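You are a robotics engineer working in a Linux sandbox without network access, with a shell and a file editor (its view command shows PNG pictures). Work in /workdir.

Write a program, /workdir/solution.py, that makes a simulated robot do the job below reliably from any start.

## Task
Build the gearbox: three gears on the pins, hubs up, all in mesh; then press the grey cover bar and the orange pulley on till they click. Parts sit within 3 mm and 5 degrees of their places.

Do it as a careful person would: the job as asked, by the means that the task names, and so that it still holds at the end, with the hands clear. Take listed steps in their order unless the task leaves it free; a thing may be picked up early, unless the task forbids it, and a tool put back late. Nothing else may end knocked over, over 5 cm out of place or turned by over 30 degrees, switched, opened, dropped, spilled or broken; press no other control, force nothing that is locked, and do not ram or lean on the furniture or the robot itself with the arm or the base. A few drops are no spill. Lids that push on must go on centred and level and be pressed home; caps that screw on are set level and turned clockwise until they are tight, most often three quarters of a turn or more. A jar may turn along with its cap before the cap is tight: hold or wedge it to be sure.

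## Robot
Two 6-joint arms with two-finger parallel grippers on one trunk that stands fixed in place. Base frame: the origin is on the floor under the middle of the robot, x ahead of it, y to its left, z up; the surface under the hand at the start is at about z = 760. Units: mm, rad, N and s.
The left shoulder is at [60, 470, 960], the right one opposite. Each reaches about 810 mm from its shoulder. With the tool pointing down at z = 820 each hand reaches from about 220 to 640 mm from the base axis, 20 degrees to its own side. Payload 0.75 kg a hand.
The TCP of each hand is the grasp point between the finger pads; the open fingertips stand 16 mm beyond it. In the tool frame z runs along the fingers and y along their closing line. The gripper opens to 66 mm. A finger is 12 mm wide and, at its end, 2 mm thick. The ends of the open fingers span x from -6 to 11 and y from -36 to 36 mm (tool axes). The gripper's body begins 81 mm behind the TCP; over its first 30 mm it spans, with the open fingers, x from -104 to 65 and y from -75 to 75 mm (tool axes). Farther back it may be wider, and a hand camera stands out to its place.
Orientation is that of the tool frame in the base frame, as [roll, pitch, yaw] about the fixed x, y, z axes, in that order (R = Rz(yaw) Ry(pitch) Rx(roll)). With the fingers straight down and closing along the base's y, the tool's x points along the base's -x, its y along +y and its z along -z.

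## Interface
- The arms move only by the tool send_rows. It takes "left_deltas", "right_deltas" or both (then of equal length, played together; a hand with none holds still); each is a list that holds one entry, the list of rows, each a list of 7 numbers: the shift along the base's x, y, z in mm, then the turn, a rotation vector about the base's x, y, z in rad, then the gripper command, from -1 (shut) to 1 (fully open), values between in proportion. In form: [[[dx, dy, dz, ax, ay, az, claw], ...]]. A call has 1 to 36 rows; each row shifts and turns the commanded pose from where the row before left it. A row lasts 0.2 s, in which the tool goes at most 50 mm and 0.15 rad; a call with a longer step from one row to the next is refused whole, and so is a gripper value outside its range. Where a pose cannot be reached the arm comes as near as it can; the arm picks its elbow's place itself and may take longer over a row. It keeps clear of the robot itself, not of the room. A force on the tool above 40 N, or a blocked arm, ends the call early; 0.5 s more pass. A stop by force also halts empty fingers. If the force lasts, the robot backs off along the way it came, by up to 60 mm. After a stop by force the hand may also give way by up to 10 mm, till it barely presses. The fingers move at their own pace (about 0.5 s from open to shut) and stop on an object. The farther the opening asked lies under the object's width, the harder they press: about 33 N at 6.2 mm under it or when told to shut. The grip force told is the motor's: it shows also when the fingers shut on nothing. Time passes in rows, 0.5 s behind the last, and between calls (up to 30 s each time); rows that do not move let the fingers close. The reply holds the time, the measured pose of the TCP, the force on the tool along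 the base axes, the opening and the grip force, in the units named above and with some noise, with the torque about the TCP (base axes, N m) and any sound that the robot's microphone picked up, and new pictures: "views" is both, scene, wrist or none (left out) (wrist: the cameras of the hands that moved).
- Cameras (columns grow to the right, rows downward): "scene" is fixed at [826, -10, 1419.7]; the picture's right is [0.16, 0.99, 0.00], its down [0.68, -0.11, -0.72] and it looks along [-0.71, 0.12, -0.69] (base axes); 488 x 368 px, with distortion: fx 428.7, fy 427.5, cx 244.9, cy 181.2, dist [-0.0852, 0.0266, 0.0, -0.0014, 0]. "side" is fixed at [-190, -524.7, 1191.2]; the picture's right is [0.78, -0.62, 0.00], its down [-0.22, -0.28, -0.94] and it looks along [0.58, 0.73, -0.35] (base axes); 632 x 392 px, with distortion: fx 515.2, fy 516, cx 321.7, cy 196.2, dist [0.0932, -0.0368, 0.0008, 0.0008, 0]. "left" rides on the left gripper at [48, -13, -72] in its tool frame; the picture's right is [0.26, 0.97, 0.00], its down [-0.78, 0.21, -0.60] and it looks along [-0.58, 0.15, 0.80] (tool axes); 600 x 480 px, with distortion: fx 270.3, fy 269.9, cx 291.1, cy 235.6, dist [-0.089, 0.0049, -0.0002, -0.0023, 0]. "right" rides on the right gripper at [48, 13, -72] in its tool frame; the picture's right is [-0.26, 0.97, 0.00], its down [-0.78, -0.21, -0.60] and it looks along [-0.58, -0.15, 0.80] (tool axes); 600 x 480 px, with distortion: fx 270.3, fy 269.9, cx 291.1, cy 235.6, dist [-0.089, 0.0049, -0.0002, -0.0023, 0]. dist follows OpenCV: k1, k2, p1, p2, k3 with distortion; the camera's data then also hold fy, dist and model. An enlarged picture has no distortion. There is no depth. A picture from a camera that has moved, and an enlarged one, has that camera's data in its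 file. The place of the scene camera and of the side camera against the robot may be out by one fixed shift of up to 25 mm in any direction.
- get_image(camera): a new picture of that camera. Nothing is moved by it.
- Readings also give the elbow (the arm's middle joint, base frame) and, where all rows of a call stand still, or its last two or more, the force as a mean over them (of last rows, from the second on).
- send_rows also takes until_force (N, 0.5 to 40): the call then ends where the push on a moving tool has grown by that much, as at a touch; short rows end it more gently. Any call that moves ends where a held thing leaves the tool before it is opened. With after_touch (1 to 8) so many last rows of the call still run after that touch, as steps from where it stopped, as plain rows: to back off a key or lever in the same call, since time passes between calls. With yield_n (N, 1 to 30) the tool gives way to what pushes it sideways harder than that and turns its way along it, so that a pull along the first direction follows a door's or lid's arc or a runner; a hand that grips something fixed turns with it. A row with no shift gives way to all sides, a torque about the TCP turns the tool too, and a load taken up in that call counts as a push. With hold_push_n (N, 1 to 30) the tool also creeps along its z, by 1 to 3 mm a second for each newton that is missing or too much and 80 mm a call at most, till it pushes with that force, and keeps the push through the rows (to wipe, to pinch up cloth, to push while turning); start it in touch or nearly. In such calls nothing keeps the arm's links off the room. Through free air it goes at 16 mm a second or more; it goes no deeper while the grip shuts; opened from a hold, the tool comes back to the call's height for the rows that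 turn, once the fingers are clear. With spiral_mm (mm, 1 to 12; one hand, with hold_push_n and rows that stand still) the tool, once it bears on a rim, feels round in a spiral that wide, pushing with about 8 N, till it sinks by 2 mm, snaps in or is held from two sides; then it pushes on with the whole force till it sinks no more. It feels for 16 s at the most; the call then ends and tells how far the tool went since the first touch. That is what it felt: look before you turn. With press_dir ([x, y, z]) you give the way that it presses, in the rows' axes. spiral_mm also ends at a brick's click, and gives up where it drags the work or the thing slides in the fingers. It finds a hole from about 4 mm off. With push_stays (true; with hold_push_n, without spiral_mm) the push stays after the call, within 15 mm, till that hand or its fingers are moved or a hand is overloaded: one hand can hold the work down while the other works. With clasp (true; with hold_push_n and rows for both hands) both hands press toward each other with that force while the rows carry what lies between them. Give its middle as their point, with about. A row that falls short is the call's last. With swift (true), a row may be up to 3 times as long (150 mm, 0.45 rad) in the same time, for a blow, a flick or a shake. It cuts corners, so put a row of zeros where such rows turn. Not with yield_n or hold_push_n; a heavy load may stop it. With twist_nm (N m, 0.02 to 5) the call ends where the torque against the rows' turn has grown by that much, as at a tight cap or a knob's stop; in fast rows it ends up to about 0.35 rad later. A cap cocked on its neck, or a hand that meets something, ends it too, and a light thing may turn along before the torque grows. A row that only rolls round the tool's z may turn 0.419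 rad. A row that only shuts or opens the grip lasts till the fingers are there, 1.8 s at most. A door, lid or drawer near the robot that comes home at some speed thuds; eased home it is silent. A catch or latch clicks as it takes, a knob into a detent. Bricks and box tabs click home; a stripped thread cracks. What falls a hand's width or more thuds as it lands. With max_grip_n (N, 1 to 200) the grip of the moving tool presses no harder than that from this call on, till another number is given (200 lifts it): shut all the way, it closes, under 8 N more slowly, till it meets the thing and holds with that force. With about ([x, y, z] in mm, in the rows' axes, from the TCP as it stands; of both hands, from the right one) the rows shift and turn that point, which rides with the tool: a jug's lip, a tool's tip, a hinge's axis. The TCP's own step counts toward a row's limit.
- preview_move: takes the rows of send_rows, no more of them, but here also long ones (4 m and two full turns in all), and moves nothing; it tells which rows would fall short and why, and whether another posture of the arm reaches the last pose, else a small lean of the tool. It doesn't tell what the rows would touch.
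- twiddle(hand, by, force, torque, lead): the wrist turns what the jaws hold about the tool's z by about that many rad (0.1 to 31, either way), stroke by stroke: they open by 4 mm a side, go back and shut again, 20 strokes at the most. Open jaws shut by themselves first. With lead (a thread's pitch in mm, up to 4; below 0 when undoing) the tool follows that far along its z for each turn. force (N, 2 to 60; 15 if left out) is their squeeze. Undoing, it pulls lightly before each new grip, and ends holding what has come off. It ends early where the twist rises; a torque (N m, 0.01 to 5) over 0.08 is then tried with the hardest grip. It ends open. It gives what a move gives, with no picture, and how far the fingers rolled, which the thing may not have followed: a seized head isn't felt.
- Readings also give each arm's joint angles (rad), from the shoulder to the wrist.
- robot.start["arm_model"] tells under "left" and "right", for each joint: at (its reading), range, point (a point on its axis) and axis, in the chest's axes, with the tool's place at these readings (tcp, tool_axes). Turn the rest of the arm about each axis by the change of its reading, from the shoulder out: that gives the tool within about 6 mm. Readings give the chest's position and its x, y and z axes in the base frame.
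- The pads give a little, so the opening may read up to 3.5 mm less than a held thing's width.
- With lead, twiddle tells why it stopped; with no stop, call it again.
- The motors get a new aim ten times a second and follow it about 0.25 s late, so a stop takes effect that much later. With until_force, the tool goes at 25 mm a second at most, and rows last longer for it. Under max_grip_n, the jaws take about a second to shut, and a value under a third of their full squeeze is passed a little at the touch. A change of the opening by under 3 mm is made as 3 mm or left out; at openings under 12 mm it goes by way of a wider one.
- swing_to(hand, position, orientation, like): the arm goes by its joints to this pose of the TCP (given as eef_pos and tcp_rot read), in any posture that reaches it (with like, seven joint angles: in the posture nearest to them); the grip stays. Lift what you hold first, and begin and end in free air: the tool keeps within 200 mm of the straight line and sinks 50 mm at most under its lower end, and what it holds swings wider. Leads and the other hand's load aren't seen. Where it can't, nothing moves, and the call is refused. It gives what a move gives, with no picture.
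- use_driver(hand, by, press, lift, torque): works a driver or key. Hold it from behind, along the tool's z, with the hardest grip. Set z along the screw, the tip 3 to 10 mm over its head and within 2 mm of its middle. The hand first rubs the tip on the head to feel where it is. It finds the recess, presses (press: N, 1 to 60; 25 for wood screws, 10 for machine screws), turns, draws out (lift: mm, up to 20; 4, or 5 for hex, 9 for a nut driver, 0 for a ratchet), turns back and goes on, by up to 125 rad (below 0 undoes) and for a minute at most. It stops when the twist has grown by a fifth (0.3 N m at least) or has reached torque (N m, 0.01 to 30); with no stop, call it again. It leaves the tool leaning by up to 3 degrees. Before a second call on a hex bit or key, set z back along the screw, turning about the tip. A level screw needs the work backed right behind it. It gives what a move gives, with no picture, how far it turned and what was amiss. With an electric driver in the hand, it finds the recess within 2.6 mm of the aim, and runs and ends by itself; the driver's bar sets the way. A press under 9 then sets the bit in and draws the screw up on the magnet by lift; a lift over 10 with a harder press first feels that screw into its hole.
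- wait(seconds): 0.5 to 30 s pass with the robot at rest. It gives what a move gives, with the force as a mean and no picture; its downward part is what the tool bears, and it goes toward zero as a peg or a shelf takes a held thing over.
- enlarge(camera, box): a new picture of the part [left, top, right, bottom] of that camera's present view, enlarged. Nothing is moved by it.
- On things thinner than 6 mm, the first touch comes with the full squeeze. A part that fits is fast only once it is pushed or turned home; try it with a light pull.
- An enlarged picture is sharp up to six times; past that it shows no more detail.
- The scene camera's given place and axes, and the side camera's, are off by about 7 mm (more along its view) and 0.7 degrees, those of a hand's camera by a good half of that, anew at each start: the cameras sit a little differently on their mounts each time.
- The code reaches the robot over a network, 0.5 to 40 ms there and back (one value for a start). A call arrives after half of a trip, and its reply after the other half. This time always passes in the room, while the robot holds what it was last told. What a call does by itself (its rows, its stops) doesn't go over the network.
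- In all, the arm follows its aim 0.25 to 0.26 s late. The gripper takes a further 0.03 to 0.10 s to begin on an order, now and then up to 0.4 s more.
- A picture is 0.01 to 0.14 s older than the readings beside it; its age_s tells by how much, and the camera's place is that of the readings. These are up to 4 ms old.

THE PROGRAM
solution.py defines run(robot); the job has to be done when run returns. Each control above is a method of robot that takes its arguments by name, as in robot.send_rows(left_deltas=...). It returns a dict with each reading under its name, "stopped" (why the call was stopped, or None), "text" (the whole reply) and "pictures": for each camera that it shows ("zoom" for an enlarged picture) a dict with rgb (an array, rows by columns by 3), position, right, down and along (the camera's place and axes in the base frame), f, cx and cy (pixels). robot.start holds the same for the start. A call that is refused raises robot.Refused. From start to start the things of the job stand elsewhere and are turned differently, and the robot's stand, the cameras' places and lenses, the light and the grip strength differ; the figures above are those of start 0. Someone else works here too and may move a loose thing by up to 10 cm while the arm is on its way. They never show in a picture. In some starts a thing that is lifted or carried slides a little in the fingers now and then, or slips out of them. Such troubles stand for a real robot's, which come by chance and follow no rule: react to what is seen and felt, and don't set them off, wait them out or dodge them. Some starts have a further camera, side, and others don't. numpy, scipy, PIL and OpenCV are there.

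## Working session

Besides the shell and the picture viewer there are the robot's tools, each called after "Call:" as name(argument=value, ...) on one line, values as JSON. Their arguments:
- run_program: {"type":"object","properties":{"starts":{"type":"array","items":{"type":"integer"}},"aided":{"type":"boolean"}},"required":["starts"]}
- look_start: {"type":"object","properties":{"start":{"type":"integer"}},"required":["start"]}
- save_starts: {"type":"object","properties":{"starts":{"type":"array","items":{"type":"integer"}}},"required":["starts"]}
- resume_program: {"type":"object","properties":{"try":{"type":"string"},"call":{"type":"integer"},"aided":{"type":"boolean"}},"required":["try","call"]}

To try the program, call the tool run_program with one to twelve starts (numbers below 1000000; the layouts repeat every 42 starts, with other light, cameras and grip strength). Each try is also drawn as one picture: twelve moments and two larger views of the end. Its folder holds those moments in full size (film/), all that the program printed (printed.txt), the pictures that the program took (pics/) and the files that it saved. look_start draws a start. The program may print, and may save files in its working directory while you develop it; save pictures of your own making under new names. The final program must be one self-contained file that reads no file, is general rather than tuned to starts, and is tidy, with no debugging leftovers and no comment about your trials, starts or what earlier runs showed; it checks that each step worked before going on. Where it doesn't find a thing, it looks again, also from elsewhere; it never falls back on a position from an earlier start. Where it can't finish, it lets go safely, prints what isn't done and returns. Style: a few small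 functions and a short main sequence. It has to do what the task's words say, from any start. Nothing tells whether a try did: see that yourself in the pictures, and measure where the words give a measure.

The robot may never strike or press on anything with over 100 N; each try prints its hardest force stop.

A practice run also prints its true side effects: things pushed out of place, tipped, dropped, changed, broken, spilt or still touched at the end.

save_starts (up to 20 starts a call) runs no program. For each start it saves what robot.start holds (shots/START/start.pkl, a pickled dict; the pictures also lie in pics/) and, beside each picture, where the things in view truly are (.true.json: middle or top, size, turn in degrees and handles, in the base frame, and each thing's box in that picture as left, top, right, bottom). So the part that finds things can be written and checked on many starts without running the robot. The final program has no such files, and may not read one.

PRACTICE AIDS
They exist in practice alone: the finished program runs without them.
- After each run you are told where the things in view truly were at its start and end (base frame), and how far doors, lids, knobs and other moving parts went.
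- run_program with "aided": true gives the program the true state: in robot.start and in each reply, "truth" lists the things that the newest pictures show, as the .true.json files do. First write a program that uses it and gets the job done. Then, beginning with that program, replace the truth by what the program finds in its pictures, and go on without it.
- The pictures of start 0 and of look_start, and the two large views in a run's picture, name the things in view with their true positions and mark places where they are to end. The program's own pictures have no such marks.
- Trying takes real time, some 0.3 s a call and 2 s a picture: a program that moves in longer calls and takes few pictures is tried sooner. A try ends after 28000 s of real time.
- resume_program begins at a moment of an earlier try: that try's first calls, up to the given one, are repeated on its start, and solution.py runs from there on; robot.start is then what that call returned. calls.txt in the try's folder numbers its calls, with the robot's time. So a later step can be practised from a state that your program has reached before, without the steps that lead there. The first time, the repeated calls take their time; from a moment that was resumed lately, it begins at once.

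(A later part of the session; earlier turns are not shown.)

Call:
run_program(starts=[1,2,3,4], aided=true)

```text
start 1: the program ran to its end; ended at 602 s after 388 calls; force stops 4, the hardest at 44 N; side effects: none; picture: runs/024_start1/film.png
truly, at the start (base frame, mm): gearbox base middle [448.0, 96.0, 794.0], turned -85.0 degrees; white gear middle [377.0, 301.0, 768.0], turned -45.0 degrees; red gear middle [353.0, 117.0, 768.0], turned 3.0 degrees; blue gear middle [317.0, 23.0, 776.0], turned 9.0 degrees; cover bar middle [362.0, -139.0, 764.0], turned -153.0 degrees; pulley middle [510.0, -28.0, 766.0], turned -113.0 degrees; test button middle [576.0, 288.0, 780.0], slid to -0.0 (shut 0.0, open 2.0); tester contact spring middle [571.0, 332.0, 785.0], slid to -0.0 (shut 0.0, open 2.0); green practice board middle [545.0, 115.0, 774.0], turned -90.0 degrees; steel board holder middle [545.0, 115.0, 767.0], turned -90.0 degrees; yellow battery tester middle [595.0, 305.0, 774.0], turned -94.0 degrees; white battery charger middle [670.0, 165.0, 777.0], turned -88.0 degrees; yellow bell button middle [602.0, 473.0, 779.0], slid to -0.0 (shut 0.0, open 2.0); soldering iron middle [611.0, -6.0, 799.0], turned -90.0 degrees; soldering iron rest middle [610.0, 10.0, 783.0], turned -90.0 degrees; servo dial middle [603.0, 519.0, 790.0], turned to 0.0 degrees (shut 0.0, open 180.0)
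truly, at the end (base frame, mm): gearbox base middle [447.0, 168.0, 794.0], turned -79.0 degrees; white gear middle [442.0, 195.0, 800.0], turned -45.0 degrees; red gear middle [447.0, 166.0, 807.0], turned 28.0 degrees; blue gear middle [454.0, 134.0, 822.0], turned 33.0 degrees; cover bar middle [447.0, 168.0, 821.0], turned -79.0 degrees; pulley middle [454.0, 134.0, 832.0], turned -118.0 degrees; empty white reel middle [485.0, -445.0, 772.0], turned -70.0 degrees; tester contact spring middle [571.0, 332.0, 785.0], slid to -0.0 (shut 0.0, open 2.0); kitchen scale tare button middle [574.0, -375.0, 779.0], slid to -0.0 (shut 0.0, open 2.0); test button middle [576.0, 288.0, 780.0], slid to -0.0 (shut 0.0, open 2.0); yellow battery tester middle [595.0, 305.0, 774.0], turned -94.0 degrees; mug middle [580.0, -520.0, 807.0], turned -120.0 degrees; yellow bell button middle [602.0, 473.0, 779.0], slid to -0.0 (shut 0.0, open 2.0); top desk drawer middle [435.0, -369.0, 618.0], slid to 0.0 (shut 0.0, open 360.0); servo dial middle [603.0, 519.0, 790.0], turned to 0.0 degrees (shut 0.0, open 180.0); motor switch middle [593.0, 569.0, 782.0], slid to 0.0 (shut 0.0, open 12.0)
truly, parts that move: test button slides from 0 (shut) to 2 (open) mm: -0 at the start, -0 to -0 on the way, -0 at the end; tester contact spring slides from 0 (shut) to 2 (open) mm: -0 at the start, -0 to -0 on the way, -0 at the end; yellow bell button slides from 0 (shut) to 2 (open) mm: -0 at the start, -0 to -0 on the way, -0 at the end; servo dial turns from 0 (shut) to 180 (open) degrees: 0 at the start, 0 to 0 on the way, 0 at the end; motor switch slides from 0 (shut) to 12 (open) mm: 0 at the start, 0 to 0 on the way, 0 at the end; top desk drawer slides from 0 (shut) to 360 (open) mm: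 0 at the start, 0 to 0 on the way, 0 at the end; kitchen scale tare button slides from 0 (shut) to 2 (open) mm: -0 at the start, -0 to -0 on the way, -0 at the end; spray head slides from 0 (shut) to 5 (open) mm: -0 at the start, -0 to -0 on the way, -0 at the end
c247 #119 heard: snap
c300 #140 the pulley does not click
c325 #153 stopped in row 5 (left hand): the force on the tool passed its limit at 44 N 
c326 #153 stopped in row 9 (left hand): the force on the tool passed its limit at 42 N 
c326 #153 the pulley does not click
c351 #166 stopped in row 8 (left hand): the force on the tool passed its limit at 40 N 
c352 #166 stopped in row 10 (left hand): the force on the tool passed its limit at 40 N 
c352 #166 the pulley does not click
c379 #181 heard: snap

start 2: the program crashed; ended at 422 s after 276 calls; force stops 0; side effects: none; picture: runs/024_start2/film.png
truly, at the start (base frame, mm): gearbox base middle [394.0, -11.0, 794.0], turned -83.0 degrees; white gear middle [403.0, -151.0, 768.0], turned 153.0 degrees; red gear middle [441.0, 140.0, 768.0], turned 175.0 degrees; blue gear middle [362.0, 132.0, 776.0], turned 119.0 degrees; cover bar middle [258.0, -83.0, 764.0], turned 78.0 degrees; pulley middle [322.0, -233.0, 766.0], turned 144.0 degrees; green practice board middle [495.0, -35.0, 774.0], turned -90.0 degrees; steel board holder middle [495.0, -35.0, 767.0], turned -90.0 degrees; tester contact spring middle [521.0, 182.0, 785.0], slid to -0.0 (shut 0.0, open 2.0); test button middle [526.0, 138.0, 780.0], slid to -0.0 (shut 0.0, open 2.0); soldering iron middle [561.0, -156.0, 799.0], turned -90.0 degrees; yellow battery tester middle [545.0, 155.0, 774.0], turned -94.0 degrees; soldering iron rest middle [560.0, -140.0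, 783.0], turned -90.0 degrees
truly, at the end (base frame, mm): gearbox base middle [394.0, -13.0, 794.0], turned -83.0 degrees; white gear middle [390.0, 15.0, 800.0], turned 166.0 degrees; red gear middle [393.0, -14.0, 807.0], turned 159.0 degrees; blue gear middle [398.0, -47.0, 822.0], turned 85.0 degrees; cover bar middle [394.0, -13.0, 821.0], turned -83.0 degrees; pulley middle [398.0, -47.0, 832.0], turned 154.0 degrees; empty white reel middle [435.0, -595.0, 772.0], turned -70.0 degrees; servo dial middle [553.0, 369.0, 790.0], turned to 0.0 degrees (shut 0.0, open 180.0); motor switch middle [543.0, 419.0, 782.0], slid to 0.0 (shut 0.0, open 12.0); board power switch middle [541.0, 457.0, 782.0], slid to 0.0 (shut 0.0, open 12.0); kitchen scale tare button middle [524.0, -525.0, 779.0], slid to -0.0 (shut 0.0, open 2.0); yellow bell button middle [552.0, 323.0, 779.0], slid to -0.0 (shut 0.0, open 2.0); tester contact spring middle [521.0, 182.0, 785.0], slid to -0.0 (shut 0.0, open 2.0); soldering iron middle [561.0, -156.0, 799.0], turned -90.0 degrees; test button middle [526.0, 138.0, 780.0], slid to -0.0 (shut 0.0, open 2.0); experiment board middle [600.0, 360.0, 780.0], turned -87.0 degrees
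truly, parts that move: tester contact spring slides from 0 (shut) to 2 (open) mm: -0 at the start, -0 to -0 on the way, -0 at the end; test button slides from 0 (shut) to 2 (open) mm: -0 at the start, -0 to -0 on the way, -0 at the end; servo dial turns from 0 (shut) to 180 (open) degrees: 0 at the start, 0 to 0 on the way, 0 at the end; board power switch slides from 0 (shut) to 12 (open) mm: 0 at the start, 0 to 0 on the way, 0 at the end; yellow bell button slides from 0 (shut) to 2 (open) mm: -0 at the start, -0 to -0 on the way, -0 at the end; motor switch slides from 0 (shut) to 12 (open) mm: 0 at the start, 0 to 0 on the way, 0 at the end; top desk drawer slides from 0 (shut) to 360 (open) mm: 0 at the start, 0 to 0 on the way, 0 at the end; spray head slides from 0 (shut) to 5 (open) mm: -0 at the start, -0 to -0 on the way, -0 at the end
c217 #105 heard: snap
c264 #125 heard: snap
c273 #127 the pulley is not where it was
Traceback (most recent call last):
  File "solution.py", line 1224, in run
    return _run(robot)
  File "solution.py", line 1138, in run
    job.fit_part(part)
    ~~~~~~~~~~~~^^^^^^
  File "solution.py", line 1119, in fit_part
    hand = self.holder or self.pick(part)
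                          ~~~~~~~~~^^^^^^
  File "solution.py", line 1009, in pick
    _, hand, lean, facing = self.choose_grasp(part)
                            ~~~~~~~~~~~~~~~~~^^^^^^
  File "solution.py", line 999, in choose_grasp
    effort, grasp, _ = self.onward(part, self.loose[part])
                                         ~~~~~~~~~~^^^^^^
KeyError: <<run_path>.Pulley object at 0x7f1d0a5b5940>

start 3: the program ran to its end; ended at 457 s after 298 calls; force stops 0; side effects: none; picture: runs/024_start3/film.png
truly, at the start (base frame, mm): gearbox base middle [367.0, 21.0, 794.0], turned -108.0 degrees; white gear middle [509.0, -100.0, 768.0], turned 180.0 degrees; red gear middle [352.0, -115.0, 768.0], turned -164.0 degrees; blue gear middle [403.0, 182.0, 776.0], turned 63.0 degrees; cover bar middle [505.0, 159.0, 764.0], turned -75.0 degrees; pulley middle [476.0, 33.0, 766.0], turned -151.0 degrees; soldering iron middle [611.0, -106.0, 799.0], turned -90.0 degrees; green practice board middle [545.0, 15.0, 774.0], turned -90.0 degrees; soldering iron rest middle [610.0, -90.0, 783.0], turned -90.0 degrees; steel board holder middle [545.0, 15.0, 767.0], turned -90.0 degrees; test button middle [576.0, 188.0, 780.0], slid to -0.0 (shut 0.0, open 2.0); tester contact spring middle [571.0, 232.0, 785.0], slid to -0.0 (shut 0.0, open 2.0); first bay contact spring middle [626.0, 80.0, 791.0], slid to -0.0 (shut 0.0, open 2.0); yellow battery tester middle [595.0, 205.0, 774.0], turned -94.0 degrees; soldering iron lead middle [723.0, -234.0, 766.0]; kitchen scale tare button middle [574.0, -475.0, 779.0], slid to -0.0 (shut 0.0, open 2.0)
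truly, at the end (base frame, mm): gearbox base middle [360.0, 12.0, 794.0], turned -109.0 degrees; white gear middle [369.0, 38.0, 800.0], turned -174.0 degrees; red gear middle [360.0, 11.0, 807.0], turned -164.0 degrees; blue gear middle [349.0, -20.0, 822.0], turned 46.0 degrees; cover bar middle [360.0, 12.0, 821.0], turned -109.0 degrees; pulley middle [349.0, -20.0, 832.0], turned -136.0 degrees; empty white reel middle [485.0, -545.0, 772.0], turned -70.0 degrees; kitchen scale tare button middle [574.0, -475.0, 779.0], slid to -0.0 (shut 0.0, open 2.0); tester contact spring middle [571.0, 232.0, 785.0], slid to -0.0 (shut 0.0, open 2.0); servo dial middle [603.0, 419.0, 790.0], turned to 0.0 degrees (shut 0.0, open 180.0); yellow bell button middle [602.0, 373.0, 779.0], slid to -0.0 (shut 0.0, open 2.0); top desk drawer middle [435.0, -469.0, 618.0], slid to 0.0 (shut 0.0, open 360.0); motor switch middle [593.0, 469.0, 782.0], slid to 0.0 (shut 0.0, open 12.0); board power switch middle [591.0, 507.0, 782.0], slid to 0.0 (shut 0.0, open 12.0); test button middle [576.0, 188.0, 780.0], slid to -0.0 (shut 0.0, open 2.0); yellow battery tester middle [595.0, 205.0, 774.0], turned -94.0 degrees
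truly, parts that move: test button slides from 0 (shut) to 2 (open) mm: -0 at the start, -0 to -0 on the way, -0 at the end; tester contact spring slides from 0 (shut) to 2 (open) mm: -0 at the start, -0 to -0 on the way, -0 at the end; first bay contact spring slides from 0 (shut) to 2 (open) mm: -0 at the start, -0 to -0 on the way, -0 at the end; kitchen scale tare button slides from 0 (shut) to 2 (open) mm: -0 at the start, -0 to -0 on the way, -0 at the end; servo dial turns from 0 (shut) to 180 (open) degrees: 0 at the start, 0 to 0 on the way, 0 at the end; yellow bell button slides from 0 (shut) to 2 (open) mm: -0 at the start, -0 to -0 on the way, -0 at the end; motor switch slides from 0 (shut) to 12 (open) mm: 0 at the start, 0 to 0 on the way, 0 at the end; board power switch slides from 0 (shut) to 12 (open) mm: 0 at the start, 0 to 0 on the way, 0 at the end
c98 #42 the base is not where it was
c192 #89 the cover bar is not where it was
c240 #116 heard: snap
c287 #136 heard: snap

start 4: the program ran to its end; ended at 474 s after 283 calls; force stops 0; side effects: none; picture: runs/024_start4/film.png
truly, at the start (base frame, mm): gearbox base middle [375.0, -24.0, 794.0], turned -88.0 degrees; white gear middle [319.0, -261.0, 768.0], turned 123.0 degrees; red gear middle [458.0, 176.0, 768.0], turned 175.0 degrees; blue gear middle [425.0, -180.0, 776.0], turned 87.0 degrees; cover bar middle [294.0, -101.0, 764.0], turned -86.0 degrees; pulley middle [298.0, 129.0, 766.0], turned 112.0 degrees; green practice board middle [495.0, -35.0, 774.0], turned -90.0 degrees; steel board holder middle [495.0, -35.0, 767.0], turned -90.0 degrees; soldering iron middle [561.0, -156.0, 799.0], turned -90.0 degrees; soldering iron rest middle [560.0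, -140.0, 783.0], turned -90.0 degrees; test button middle [526.0, 138.0, 780.0], slid to -0.0 (shut 0.0, open 2.0); yellow battery tester middle [545.0, 155.0, 774.0], turned -94.0 degrees; white battery charger middle [620.0, 15.0, 777.0], turned -88.0 degrees; yellow bell button middle [552.0, 323.0, 779.0], slid to -0.0 (shut 0.0, open 2.0); servo dial middle [553.0, 369.0, 790.0], turned to 0.0 degrees (shut 0.0, open 180.0); yellow propeller middle [650.0, 270.0, 806.0], turned to -0.0 degrees (shut 0.0, open 360.0)
truly, at the end (base frame, mm): gearbox base middle [362.0, 5.0, 794.0], turned -87.0 degrees; white gear middle [360.0, 33.0, 800.0], turned 136.0 degrees; red gear middle [361.0, 4.0, 807.0], turned 93.0 degrees; blue gear middle [364.0, -29.0, 822.0], turned 99.0 degrees; cover bar middle [362.0, 5.0, 821.0], turned -87.0 degrees; pulley middle [364.0, -29.0, 832.0], turned 130.0 degrees; servo dial middle [553.0, 369.0, 790.0], turned to 0.0 degrees (shut 0.0, open 180.0); motor switch middle [543.0, 419.0, 782.0], slid to 0.0 (shut 0.0, open 12.0); yellow bell button middle [552.0, 323.0, 779.0], slid to -0.0 (shut 0.0, open 2.0); empty white reel middle [435.0, -595.0, 772.0], turned -70.0 degrees; tester contact spring middle [521.0, 182.0, 785.0], slid to -0.0 (shut 0.0, open 2.0); soldering iron middle [561.0, -156.0, 799.0], turned -90.0 degrees; experiment board middle [600.0, 360.0, 780.0], turned -87.0 degrees; test button middle [526.0, 138.0, 780.0], slid to -0.0 (shut 0.0, open 2.0); yellow battery tester middle [545.0, 155.0, 774.0], turned -94.0 degrees; kitchen scale middle [610.0, -470.0, 769.0], turned -90.0 degrees
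truly, parts that move: test button slides from 0 (shut) to 2 (open) mm: -0 at the start, -0 to -0 on the way, -0 at the end; yellow bell button slides from 0 (shut) to 2 (open) mm: -0 at the start, -0 to -0 on the way, -0 at the end; servo dial turns from 0 (shut) to 180 (open) degrees: 0 at the start, 0 to 0 on the way, 0 at the end; yellow propeller turns from 0 (shut) to 360 (open) degrees: -0 at the start, -0 to -0 on the way, -0 at the end; motor switch slides from 0 (shut) to 12 (open) mm: 0 at the start, 0 to 0 on the way, 0 at the end; top desk drawer slides from 0 (shut) to 360 (open) mm: 0 at the start, 0 to 0 on the way, 0 at the end; board power switch slides from 0 (shut) to 12 (open) mm: 0 at the start, 0 to 0 on the way, 0 at the end; tester contact spring slides from 0 (shut) to 2 (open) mm: -0 at the start, -0 to -0 on the way, -0 at the end
c224 #110 heard: snap
c273 #130 heard: snap
```

```bash
cd /workdir && cat runs/024_start1/log.txt | cut -c1-220
```

```text
c3 #-1 fingers 370 0.94 [ 9.3 -2.7 15.6] q 
c6 #-1 fingers 370 0.95 [ 1.7 -1.5 22.9] q 
c27 #8 plan white gear left 0.0 0.0 q 0.73 0.14 0.80 0.86 0.85 0.92 0.98 0.93
c34 #10 pick 28.0 [ -0.8   0.8 -32. ] [-1.   1.   2.1] q 0.95 0.93
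c36 #11 pick 6 [-1.6 -0.4 -7.6] [ 0.4 -0.9  2.6] q 0.93
c38 #12 pick 0 [ 0.2 -0.5  1.2] [-0.4 -0.2  2.3] q 0.92
c47 #16 watch rel [ 7.9  3.  53.1] [-0.7 -0.9] yaw 87.2 F [ 1.5 -0.4  2.4] true [ 8.1  2.5 52. ] 1 q 0.77 0.80 0.71 0.85
c50 #18 watch rel [ 1.4  0.2 46.4] [-0.3  0.6] yaw 87.3 F [1.9 0.3 3.4] true [ 0.7  0.6 45. ] 1 q 0.68 0.94
c53 #20 watch rel [ 0.6 -0.1 39.9] [0.1 1.1] yaw 87.0 F [ 0.4 -0.1  2. ] true [-0.1  0.  39. ] 1 q 0.74 0.88
c56 #22 watch rel [-0.2 -0.3 27.5] [-0.3  0.2] yaw 87.0 F [ 3.  -1.   2.4] true [-0.1  0.  27. ] 1 q 0.72 0.87
c59 #24 watch rel [-0.1 -0.4 12.8] [-0.4  0.1] yaw 87.1 F [ 2.  -0.8  2.7] true [-0.1  0.  12. ] 1 q 0.73 0.77
c62 #26 watch rel [-0.1 -0.2  0.3] [-0.4  0.3] yaw 87.2 F [2.7 0.2 6.1] true [-0.9 -0.6  0. ] 1 q 0.75 0.82
c62 #26 rest [2.7 0.2 6.1] q 
c69 #28 placed white gear [ 0.07 -0.49  0.75] [ 0.01  0.11 -2.21] q 0.79 0.88
c78 #34 plan red gear left 0.0 0.0 q 0.30 0.84 0.88 0.91 0.98 0.94
c85 #36 pick 28.0 [  0.5   0.7 -26.8] [-0.6  1.   2.4] q 0.94 0.94
c87 #37 pick 6 [-1.3  0.1 -7.5] [ 2.3 -0.1  3. ] q 0.93
c89 #38 pick 0 [-0.   0.3  1.7] [0.5 0.4 2.9] q 0.91
c91 #39 pick 0 [-1.8  0.3 -1.1] [0.5 0.5 2.7] q 0.91
c93 #40 pick 0 [ 1.1 -1.2  1.1] [-1.4  0.9  1.8] q 0.95
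c102 #44 watch rel [ 7.5  2.7 49.8] [-0.5 -0.2] yaw 105.0 F [ 1.5 -1.1  2.4] true [ 7.3  1.9 49. ] 1 q 0.89 0.79 0.85 0.85
c105 #46 watch rel [ 1.2 -0.8 41. ] [-0.9 -0. ] yaw 105.2 F [1.  0.5 2.8] true [ 0.6 -0.8 41. ] 1 q 0.88 0.76
c108 #48 watch rel [-0.1 -0.3 32. ] [-0.4  0.4] yaw 105.4 F [1.2 0.6 1.9] true [-0.1 -0.  32. ] 1 q 0.88 0.72
c111 #50 watch rel [-0.2 -0.1 21.6] [-0.7  0.1] yaw 104.8 F [ 1.5 -0.3  3.4] true [-0.1 -0.  21. ] 1 q 0.85 0.75
c114 #52 watch rel [-0.1 -0.3  7.3] [-1.4  0.2] yaw 104.8 F [-0.1  0.4  2.7] true [-0.1 -0.   6. ] 1 q 0.86 0.74
c117 #54 watch rel [ 0.  -0.4  0.6] [-1.1 -0. ] yaw 104.8 F [ 3.6 -1.2  6.1] true [-0.1 -0.   0. ] 1 q 0.78 0.74
c117 #54 rest [ 3.6 -1.2  6.1] q 
c124 #56 placed red gear [-0.2  -0.31  0.69] [ 0.05 -0.13  3.61] q 0.74 0.87
c132 #61 plan blue gear left 0.0 0.0 q 0.25 0.88 0.91 0.98 0.94
c139 #63 pick 44.0 [ -1.2   1.9 -44.1] [ 1.  -0.4  3.1] q 0.91 0.92
c141 #64 pick 6 [-0.5 -0.7 -7. ] [ 0.7 -1.6  2.1] q 0.95
c143 #65 pick 0 [ 0.   0.4 -0.8] [ 1.8 -1.8  2.8] q 0.92
c152 #69 watch rel [ 9.7  4.1 36. ] [-0.4 -0.3] yaw 113.3 F [-3.5  1.7  1.2] true [10.1  2.7 35.5] 1 q 0.92 0.72 0.93 0.79
c155 #71 watch rel [-0.7 -1.1 32.8] [-1.   0.1] yaw 113.5 F [1.6 0.7 2.1] true [-1.  -0.9 32.5] 1 q 0.87 0.77
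c158 #73 watch rel [ 0.6 -0.4 26.4] [-0.8  0.2] yaw 113.7 F [0.8 0.8 2.4] true [ 0.4 -1.1 25.5] 1 q 0.88 0.81
c161 #75 watch rel [ 0.1 -0.4 12.3] [-0.6 -0. ] yaw 113.4 F [ 2.2 -0.3  2.2] true [-0.2 -0.3 11.5] 1 q 0.90 0.73
c164 #77 watch rel [-0.1 -0.2  1. ] [-0.8 -0.1] yaw 113.4 F [1.8 0.  1.6] true [-0.2 -0.3  0.5] 1 q 0.83 0.83
c164 #77 rest [1.8 0.  1.6] q 
c171 #79 placed blue gear [ 0.1  -0.25  0.52] [-0.18 -0.03  2.61] q 0.79 0.88
c178 #83 plan cover bar right 0.0 -0.4 q 0.25 0.92 0.98 0.94
c185 #85 pick 20.0 [  3.9   2.1 -24.5] [-1.7 -1.   2.8] q 0.97 0.90
c187 #86 pick 6 [-0.8  0.7 -6.2] [-1.8 -1.7  2. ] q 0.82
c189 #87 pick 0 [-1.1  0.  -1.1] [ 0.3 -0.3  2.2] q 0.84
c192 #88 aside [280.   0. 760.] [ -0.  -0. -90.] q 0.92
c196 #89 down [281.91   0.36 760.76] [ -0.17   0.39 -89.9 ] [-5.1 -7.1 12.7] q 0.84
c205 #93 plan cover bar left 0.0 -0.5 q 0.92 0.00 0.97 0.94
c212 #95 pick 20.0 [  2.6   3.4 -16.5] [-1.7  3.7  2.3] q 0.91 0.90
c214 #96 pick 6 [-2.   0.8 -9.1] [ 1.2 -1.5  2.4] q 0.87
c216 #97 pick 0 [ 1.3 -0.8  0.8] [-0.7  1.   2.6] q 0.87
c233 #107 watch rel [-6.7  0.2 42.9] [0.2 0.4] yaw -0.3 F [-7.6  4.5 -0.3] true [-6.2  1.6 42.5] 1 q 0.38 0.23 0.62 0.14 0.15 0.92 0.89 0.60
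c236 #110 watch rel [ 0.6 -1.1 37.4] [-0.7 -0.1] yaw -0.0 F [ 1.2 -1.1  2.6] true [ 0.6 -0.8 36.5] 1 q 0.89 0.87 0.67
c239 #113 watch rel [-0.2 -0.2 28.6] [-0.1 -0.1] yaw -0.0 F [ 1.7 -0.7  2.4] true [ 0.   0.  27.5] 0 q 0.91 0.88 0.68
c242 #116 watch rel [-0.2 -0.9  6.5] [-0.2  0.4] yaw -0.5 F [0.9 0.1 2.1] true [0.  0.  5.5] 1 q 0.89 0.85 0.62
c245 #119 watch rel [-0.1 -1.   2.4] [-0.2  0.4] yaw -0.4 F [0.5 0.2 5.1] true [0.  0.  1.5] 1 q 0.85 0.86 0.65
c246 #119 press 22 [-5.1  4.7 23. ] q 
c247 #119 heard heard: snap q 
c247 #119 press 30 [-9.5  7.3 32.6] q 
c249 #119 rest [-4.1  2.9  1.4] q 
c256 #121 placed cover bar [-0.1   0.06  0.32] [0.52 0.24 0.01] q 0.93 0.90
c263 #124 plan pulley left 0.4 0.0 q 0.54 0.94 0.94
c270 #126 pick 24.0 [ -4.4   5.6 -17. ] [-3.1  1.8  2.4] q 0.96 0.93
c272 #127 pick 6 [-5.4  1.4 -7.8] [ 1.4 -1.5  2.4] q 0.92
c274 #128 pick 0 [ 0.9 -0.7  0.3] [1.3 0.  2.9] q 0.93
c283 #132 watch rel [-1.   2.9 39.2] [0.2 0.4] yaw 89.9 F [-4.9  4.6  0.3] true [-1.3  2.7 39. ] 0 q 0.95 0.79 0.97 0.86
c286 #134 watch rel [ 1.5 -2.6 32.4] [-0.5 -0.2] yaw 89.8 F [ 1.5 -1.   2.7] true [ 1.6 -2.7 32. ] 1 q 0.95 0.88
c289 #136 watch rel [-0.   0.4 21.9] [ 0.2 -0.4] yaw 90.0 F [ 0.7 -0.8  2. ] true [-0.2 -0.3 22. ] 1 q 0.93 0.90
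c292 #138 watch rel [-1.   0.   7.7] [-0.2  0.3] yaw 89.8 F [0.5 0.  2.1] true [-0.9  0.5  8. ] 0 q 0.93 0.91
c295 #140 watch rel [ 0.1 -0.3  1.4] [-0.4  0.1] yaw 89.8 F [ 1.3 -1.   4.3] true [-0.2 -0.3  1. ] 1 q 0.93 0.87
c296 #140 press 22 [-9.   9.1 24.1] q 
c297 #140 press 30 [-14.6  14.4  34. ] q 
c298 #140 press 30 [-15.9  13.2  34.1] q 
c300 #140 trouble: the pulley does not click q 
c311 #145 watch rel [-10.9   5.   32.6] [1.7 4.5] yaw 92.8 F [-5.3  4.9 -0.8] true [-10.8   5.5  32. ] 4 q 0.36 0.93 0.70 0.95 0.90
c314 #147 watch rel [-5.  -0.1 25.2] [0.5 1.2] yaw 92.7 F [ 1.6 -1.   3.1] true [-5.1 -0.2 25. ] 1 q 0.96 0.93
c317 #149 watch rel [ 0.2 -0.1 20.9] [-0.1 -0. ] yaw 92.1 F [ 0.6 -0.2  3.6] true [ 0.5 -0.9 21. ] 0 q 0.94 0.89
c320 #151 watch rel [-0.5 -0.5  8.6] [-0.4 -0.1] yaw 92.3 F [1.6 0.2 3.4] true [-0.9 -0.7  8. ] 1 q 0.95 0.88
c323 #153 watch rel [ 0.3 -0.3  1.5] [-0.3 -0.4] yaw 92.2 F [0.6 1.5 3.4] true [ 0.5 -0.9  1. ] 1 q 0.96 0.91
c324 #153 press 22 [-10.1  10.4  23.1] q 
c325 #153 heard stopped in row 5 (left hand): the force on the tool passed its limit at 44 N  q 
c325 #153 press 30 [-2.8  1.7  2.8] q 
c326 #153 heard stopped in row 9 (left hand): the force on the tool passed its limit at 42 N  q 
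c326 #153 press 30 [-2.5  2.6  2.8] q 
c326 #153 trouble: the pulley does not click q 
c337 #158 watch rel [-1.5 12.3 42.3] [3.8 2.2] yaw 90.4 F [-4.9  4.8  1. ] true [-0.9 11.9 42. ] 4 q 0.49 0.93 0.85 0.94 0.81
c340 #160 watch rel [ 4.2  1.  34.4] [-0.5 -0.9] yaw 90.1 F [1.9 0.  3.1] true [ 4.1  0.6 34. ] 2 q 0.92 0.88
c343 #162 watch rel [-0.7 -1.3 19.9] [-0.1 -0.3] yaw 89.5 F [0.6 0.3 2.9] true [-1.  -0.9 20. ] 1 q 0.93 0.89
c346 #164 watch rel [-0.8  0.2  8.3] [-0.2 -0.3] yaw 89.6 F [-0.7 -0.3  2.7] true [-0.9  0.5  8. ] 1 q 0.96 0.84
c349 #166 watch rel [0.4 0.1 2. ] [-0.4 -0.6] yaw 89.5 F [-0.3 -0.1  5.5] true [-0.2 -0.3  2. ] 1 q 0.95 0.83
c350 #166 press 22 [-11.2   9.6  21.9] q 
c351 #166 heard stopped in row 8 (left hand): the force on the tool passed its limit at 40 N  q 
c351 #166 press 30 [-5.4  3.6  5.2] q 
c352 #166 heard stopped in row 10 (left hand): the force on the tool passed its limit at 40 N  q 
c352 #166 press 30 [-4.1  2.3  4.9] q 
c352 #166 trouble: the pulley does not click q 
c363 #171 watch rel [ 0.7 18.1 40.1] [6.1 3.5] yaw 84.9 F [-6.1  5.1  1.2] true [ 2.6 17.9 40. ] 7 q 0.50 0.92 0.85 0.94 0.86
c366 #173 watch rel [ 4.4  0.9 36. ] [-1.2 -0.4] yaw 84.7 F [ 0.8 -0.5  2.7] true [ 3.4  0.7 36. ] 2 q 0.96 0.87
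c369 #175 watch rel [ 0.1 -1.1 19.8] [-0.5 -0.2] yaw 84.3 F [ 1.5 -0.6  3. ] true [-0.4 -1.  20. ] 1 q 0.95 0.83
c372 #177 watch rel [-1.4 -0.2  7.8] [ 0.2 -0.1] yaw 84.3 F [-1.5  0.5  2.8] true [-1.8 -0.8  8. ] 1 q 0.95 0.84
c375 #179 watch rel [ 0.1 -0.6  2.8] [-0.1 -0.2] yaw 84.2 F [-3.5  2.8  7.1] true [-0.4 -1.   3. ] 1 q 0.93 0.87
c376 #179 said the left tool went since the first touch: [-5.0, 3.6, -1.6] q 
c378 #181 watch rel [-1.2  0.7  1.6] [-3.3 -2.4] yaw 83.5 F [ 6.4 -1.4  7.4] true [-1.2  1.1  1. ] 5 q 0.96 0.85
c379 #181 heard heard: snap q 
c379 #181 press 22 [-11.6  11.1  27.1] q 
c380 #181 rest [ 6.6 -3.9  2.1] q 
c387 #183 placed pulley [-0.17  0.    0.07] [-0.22  0.13  0.  ] q 0.83 0.96
```

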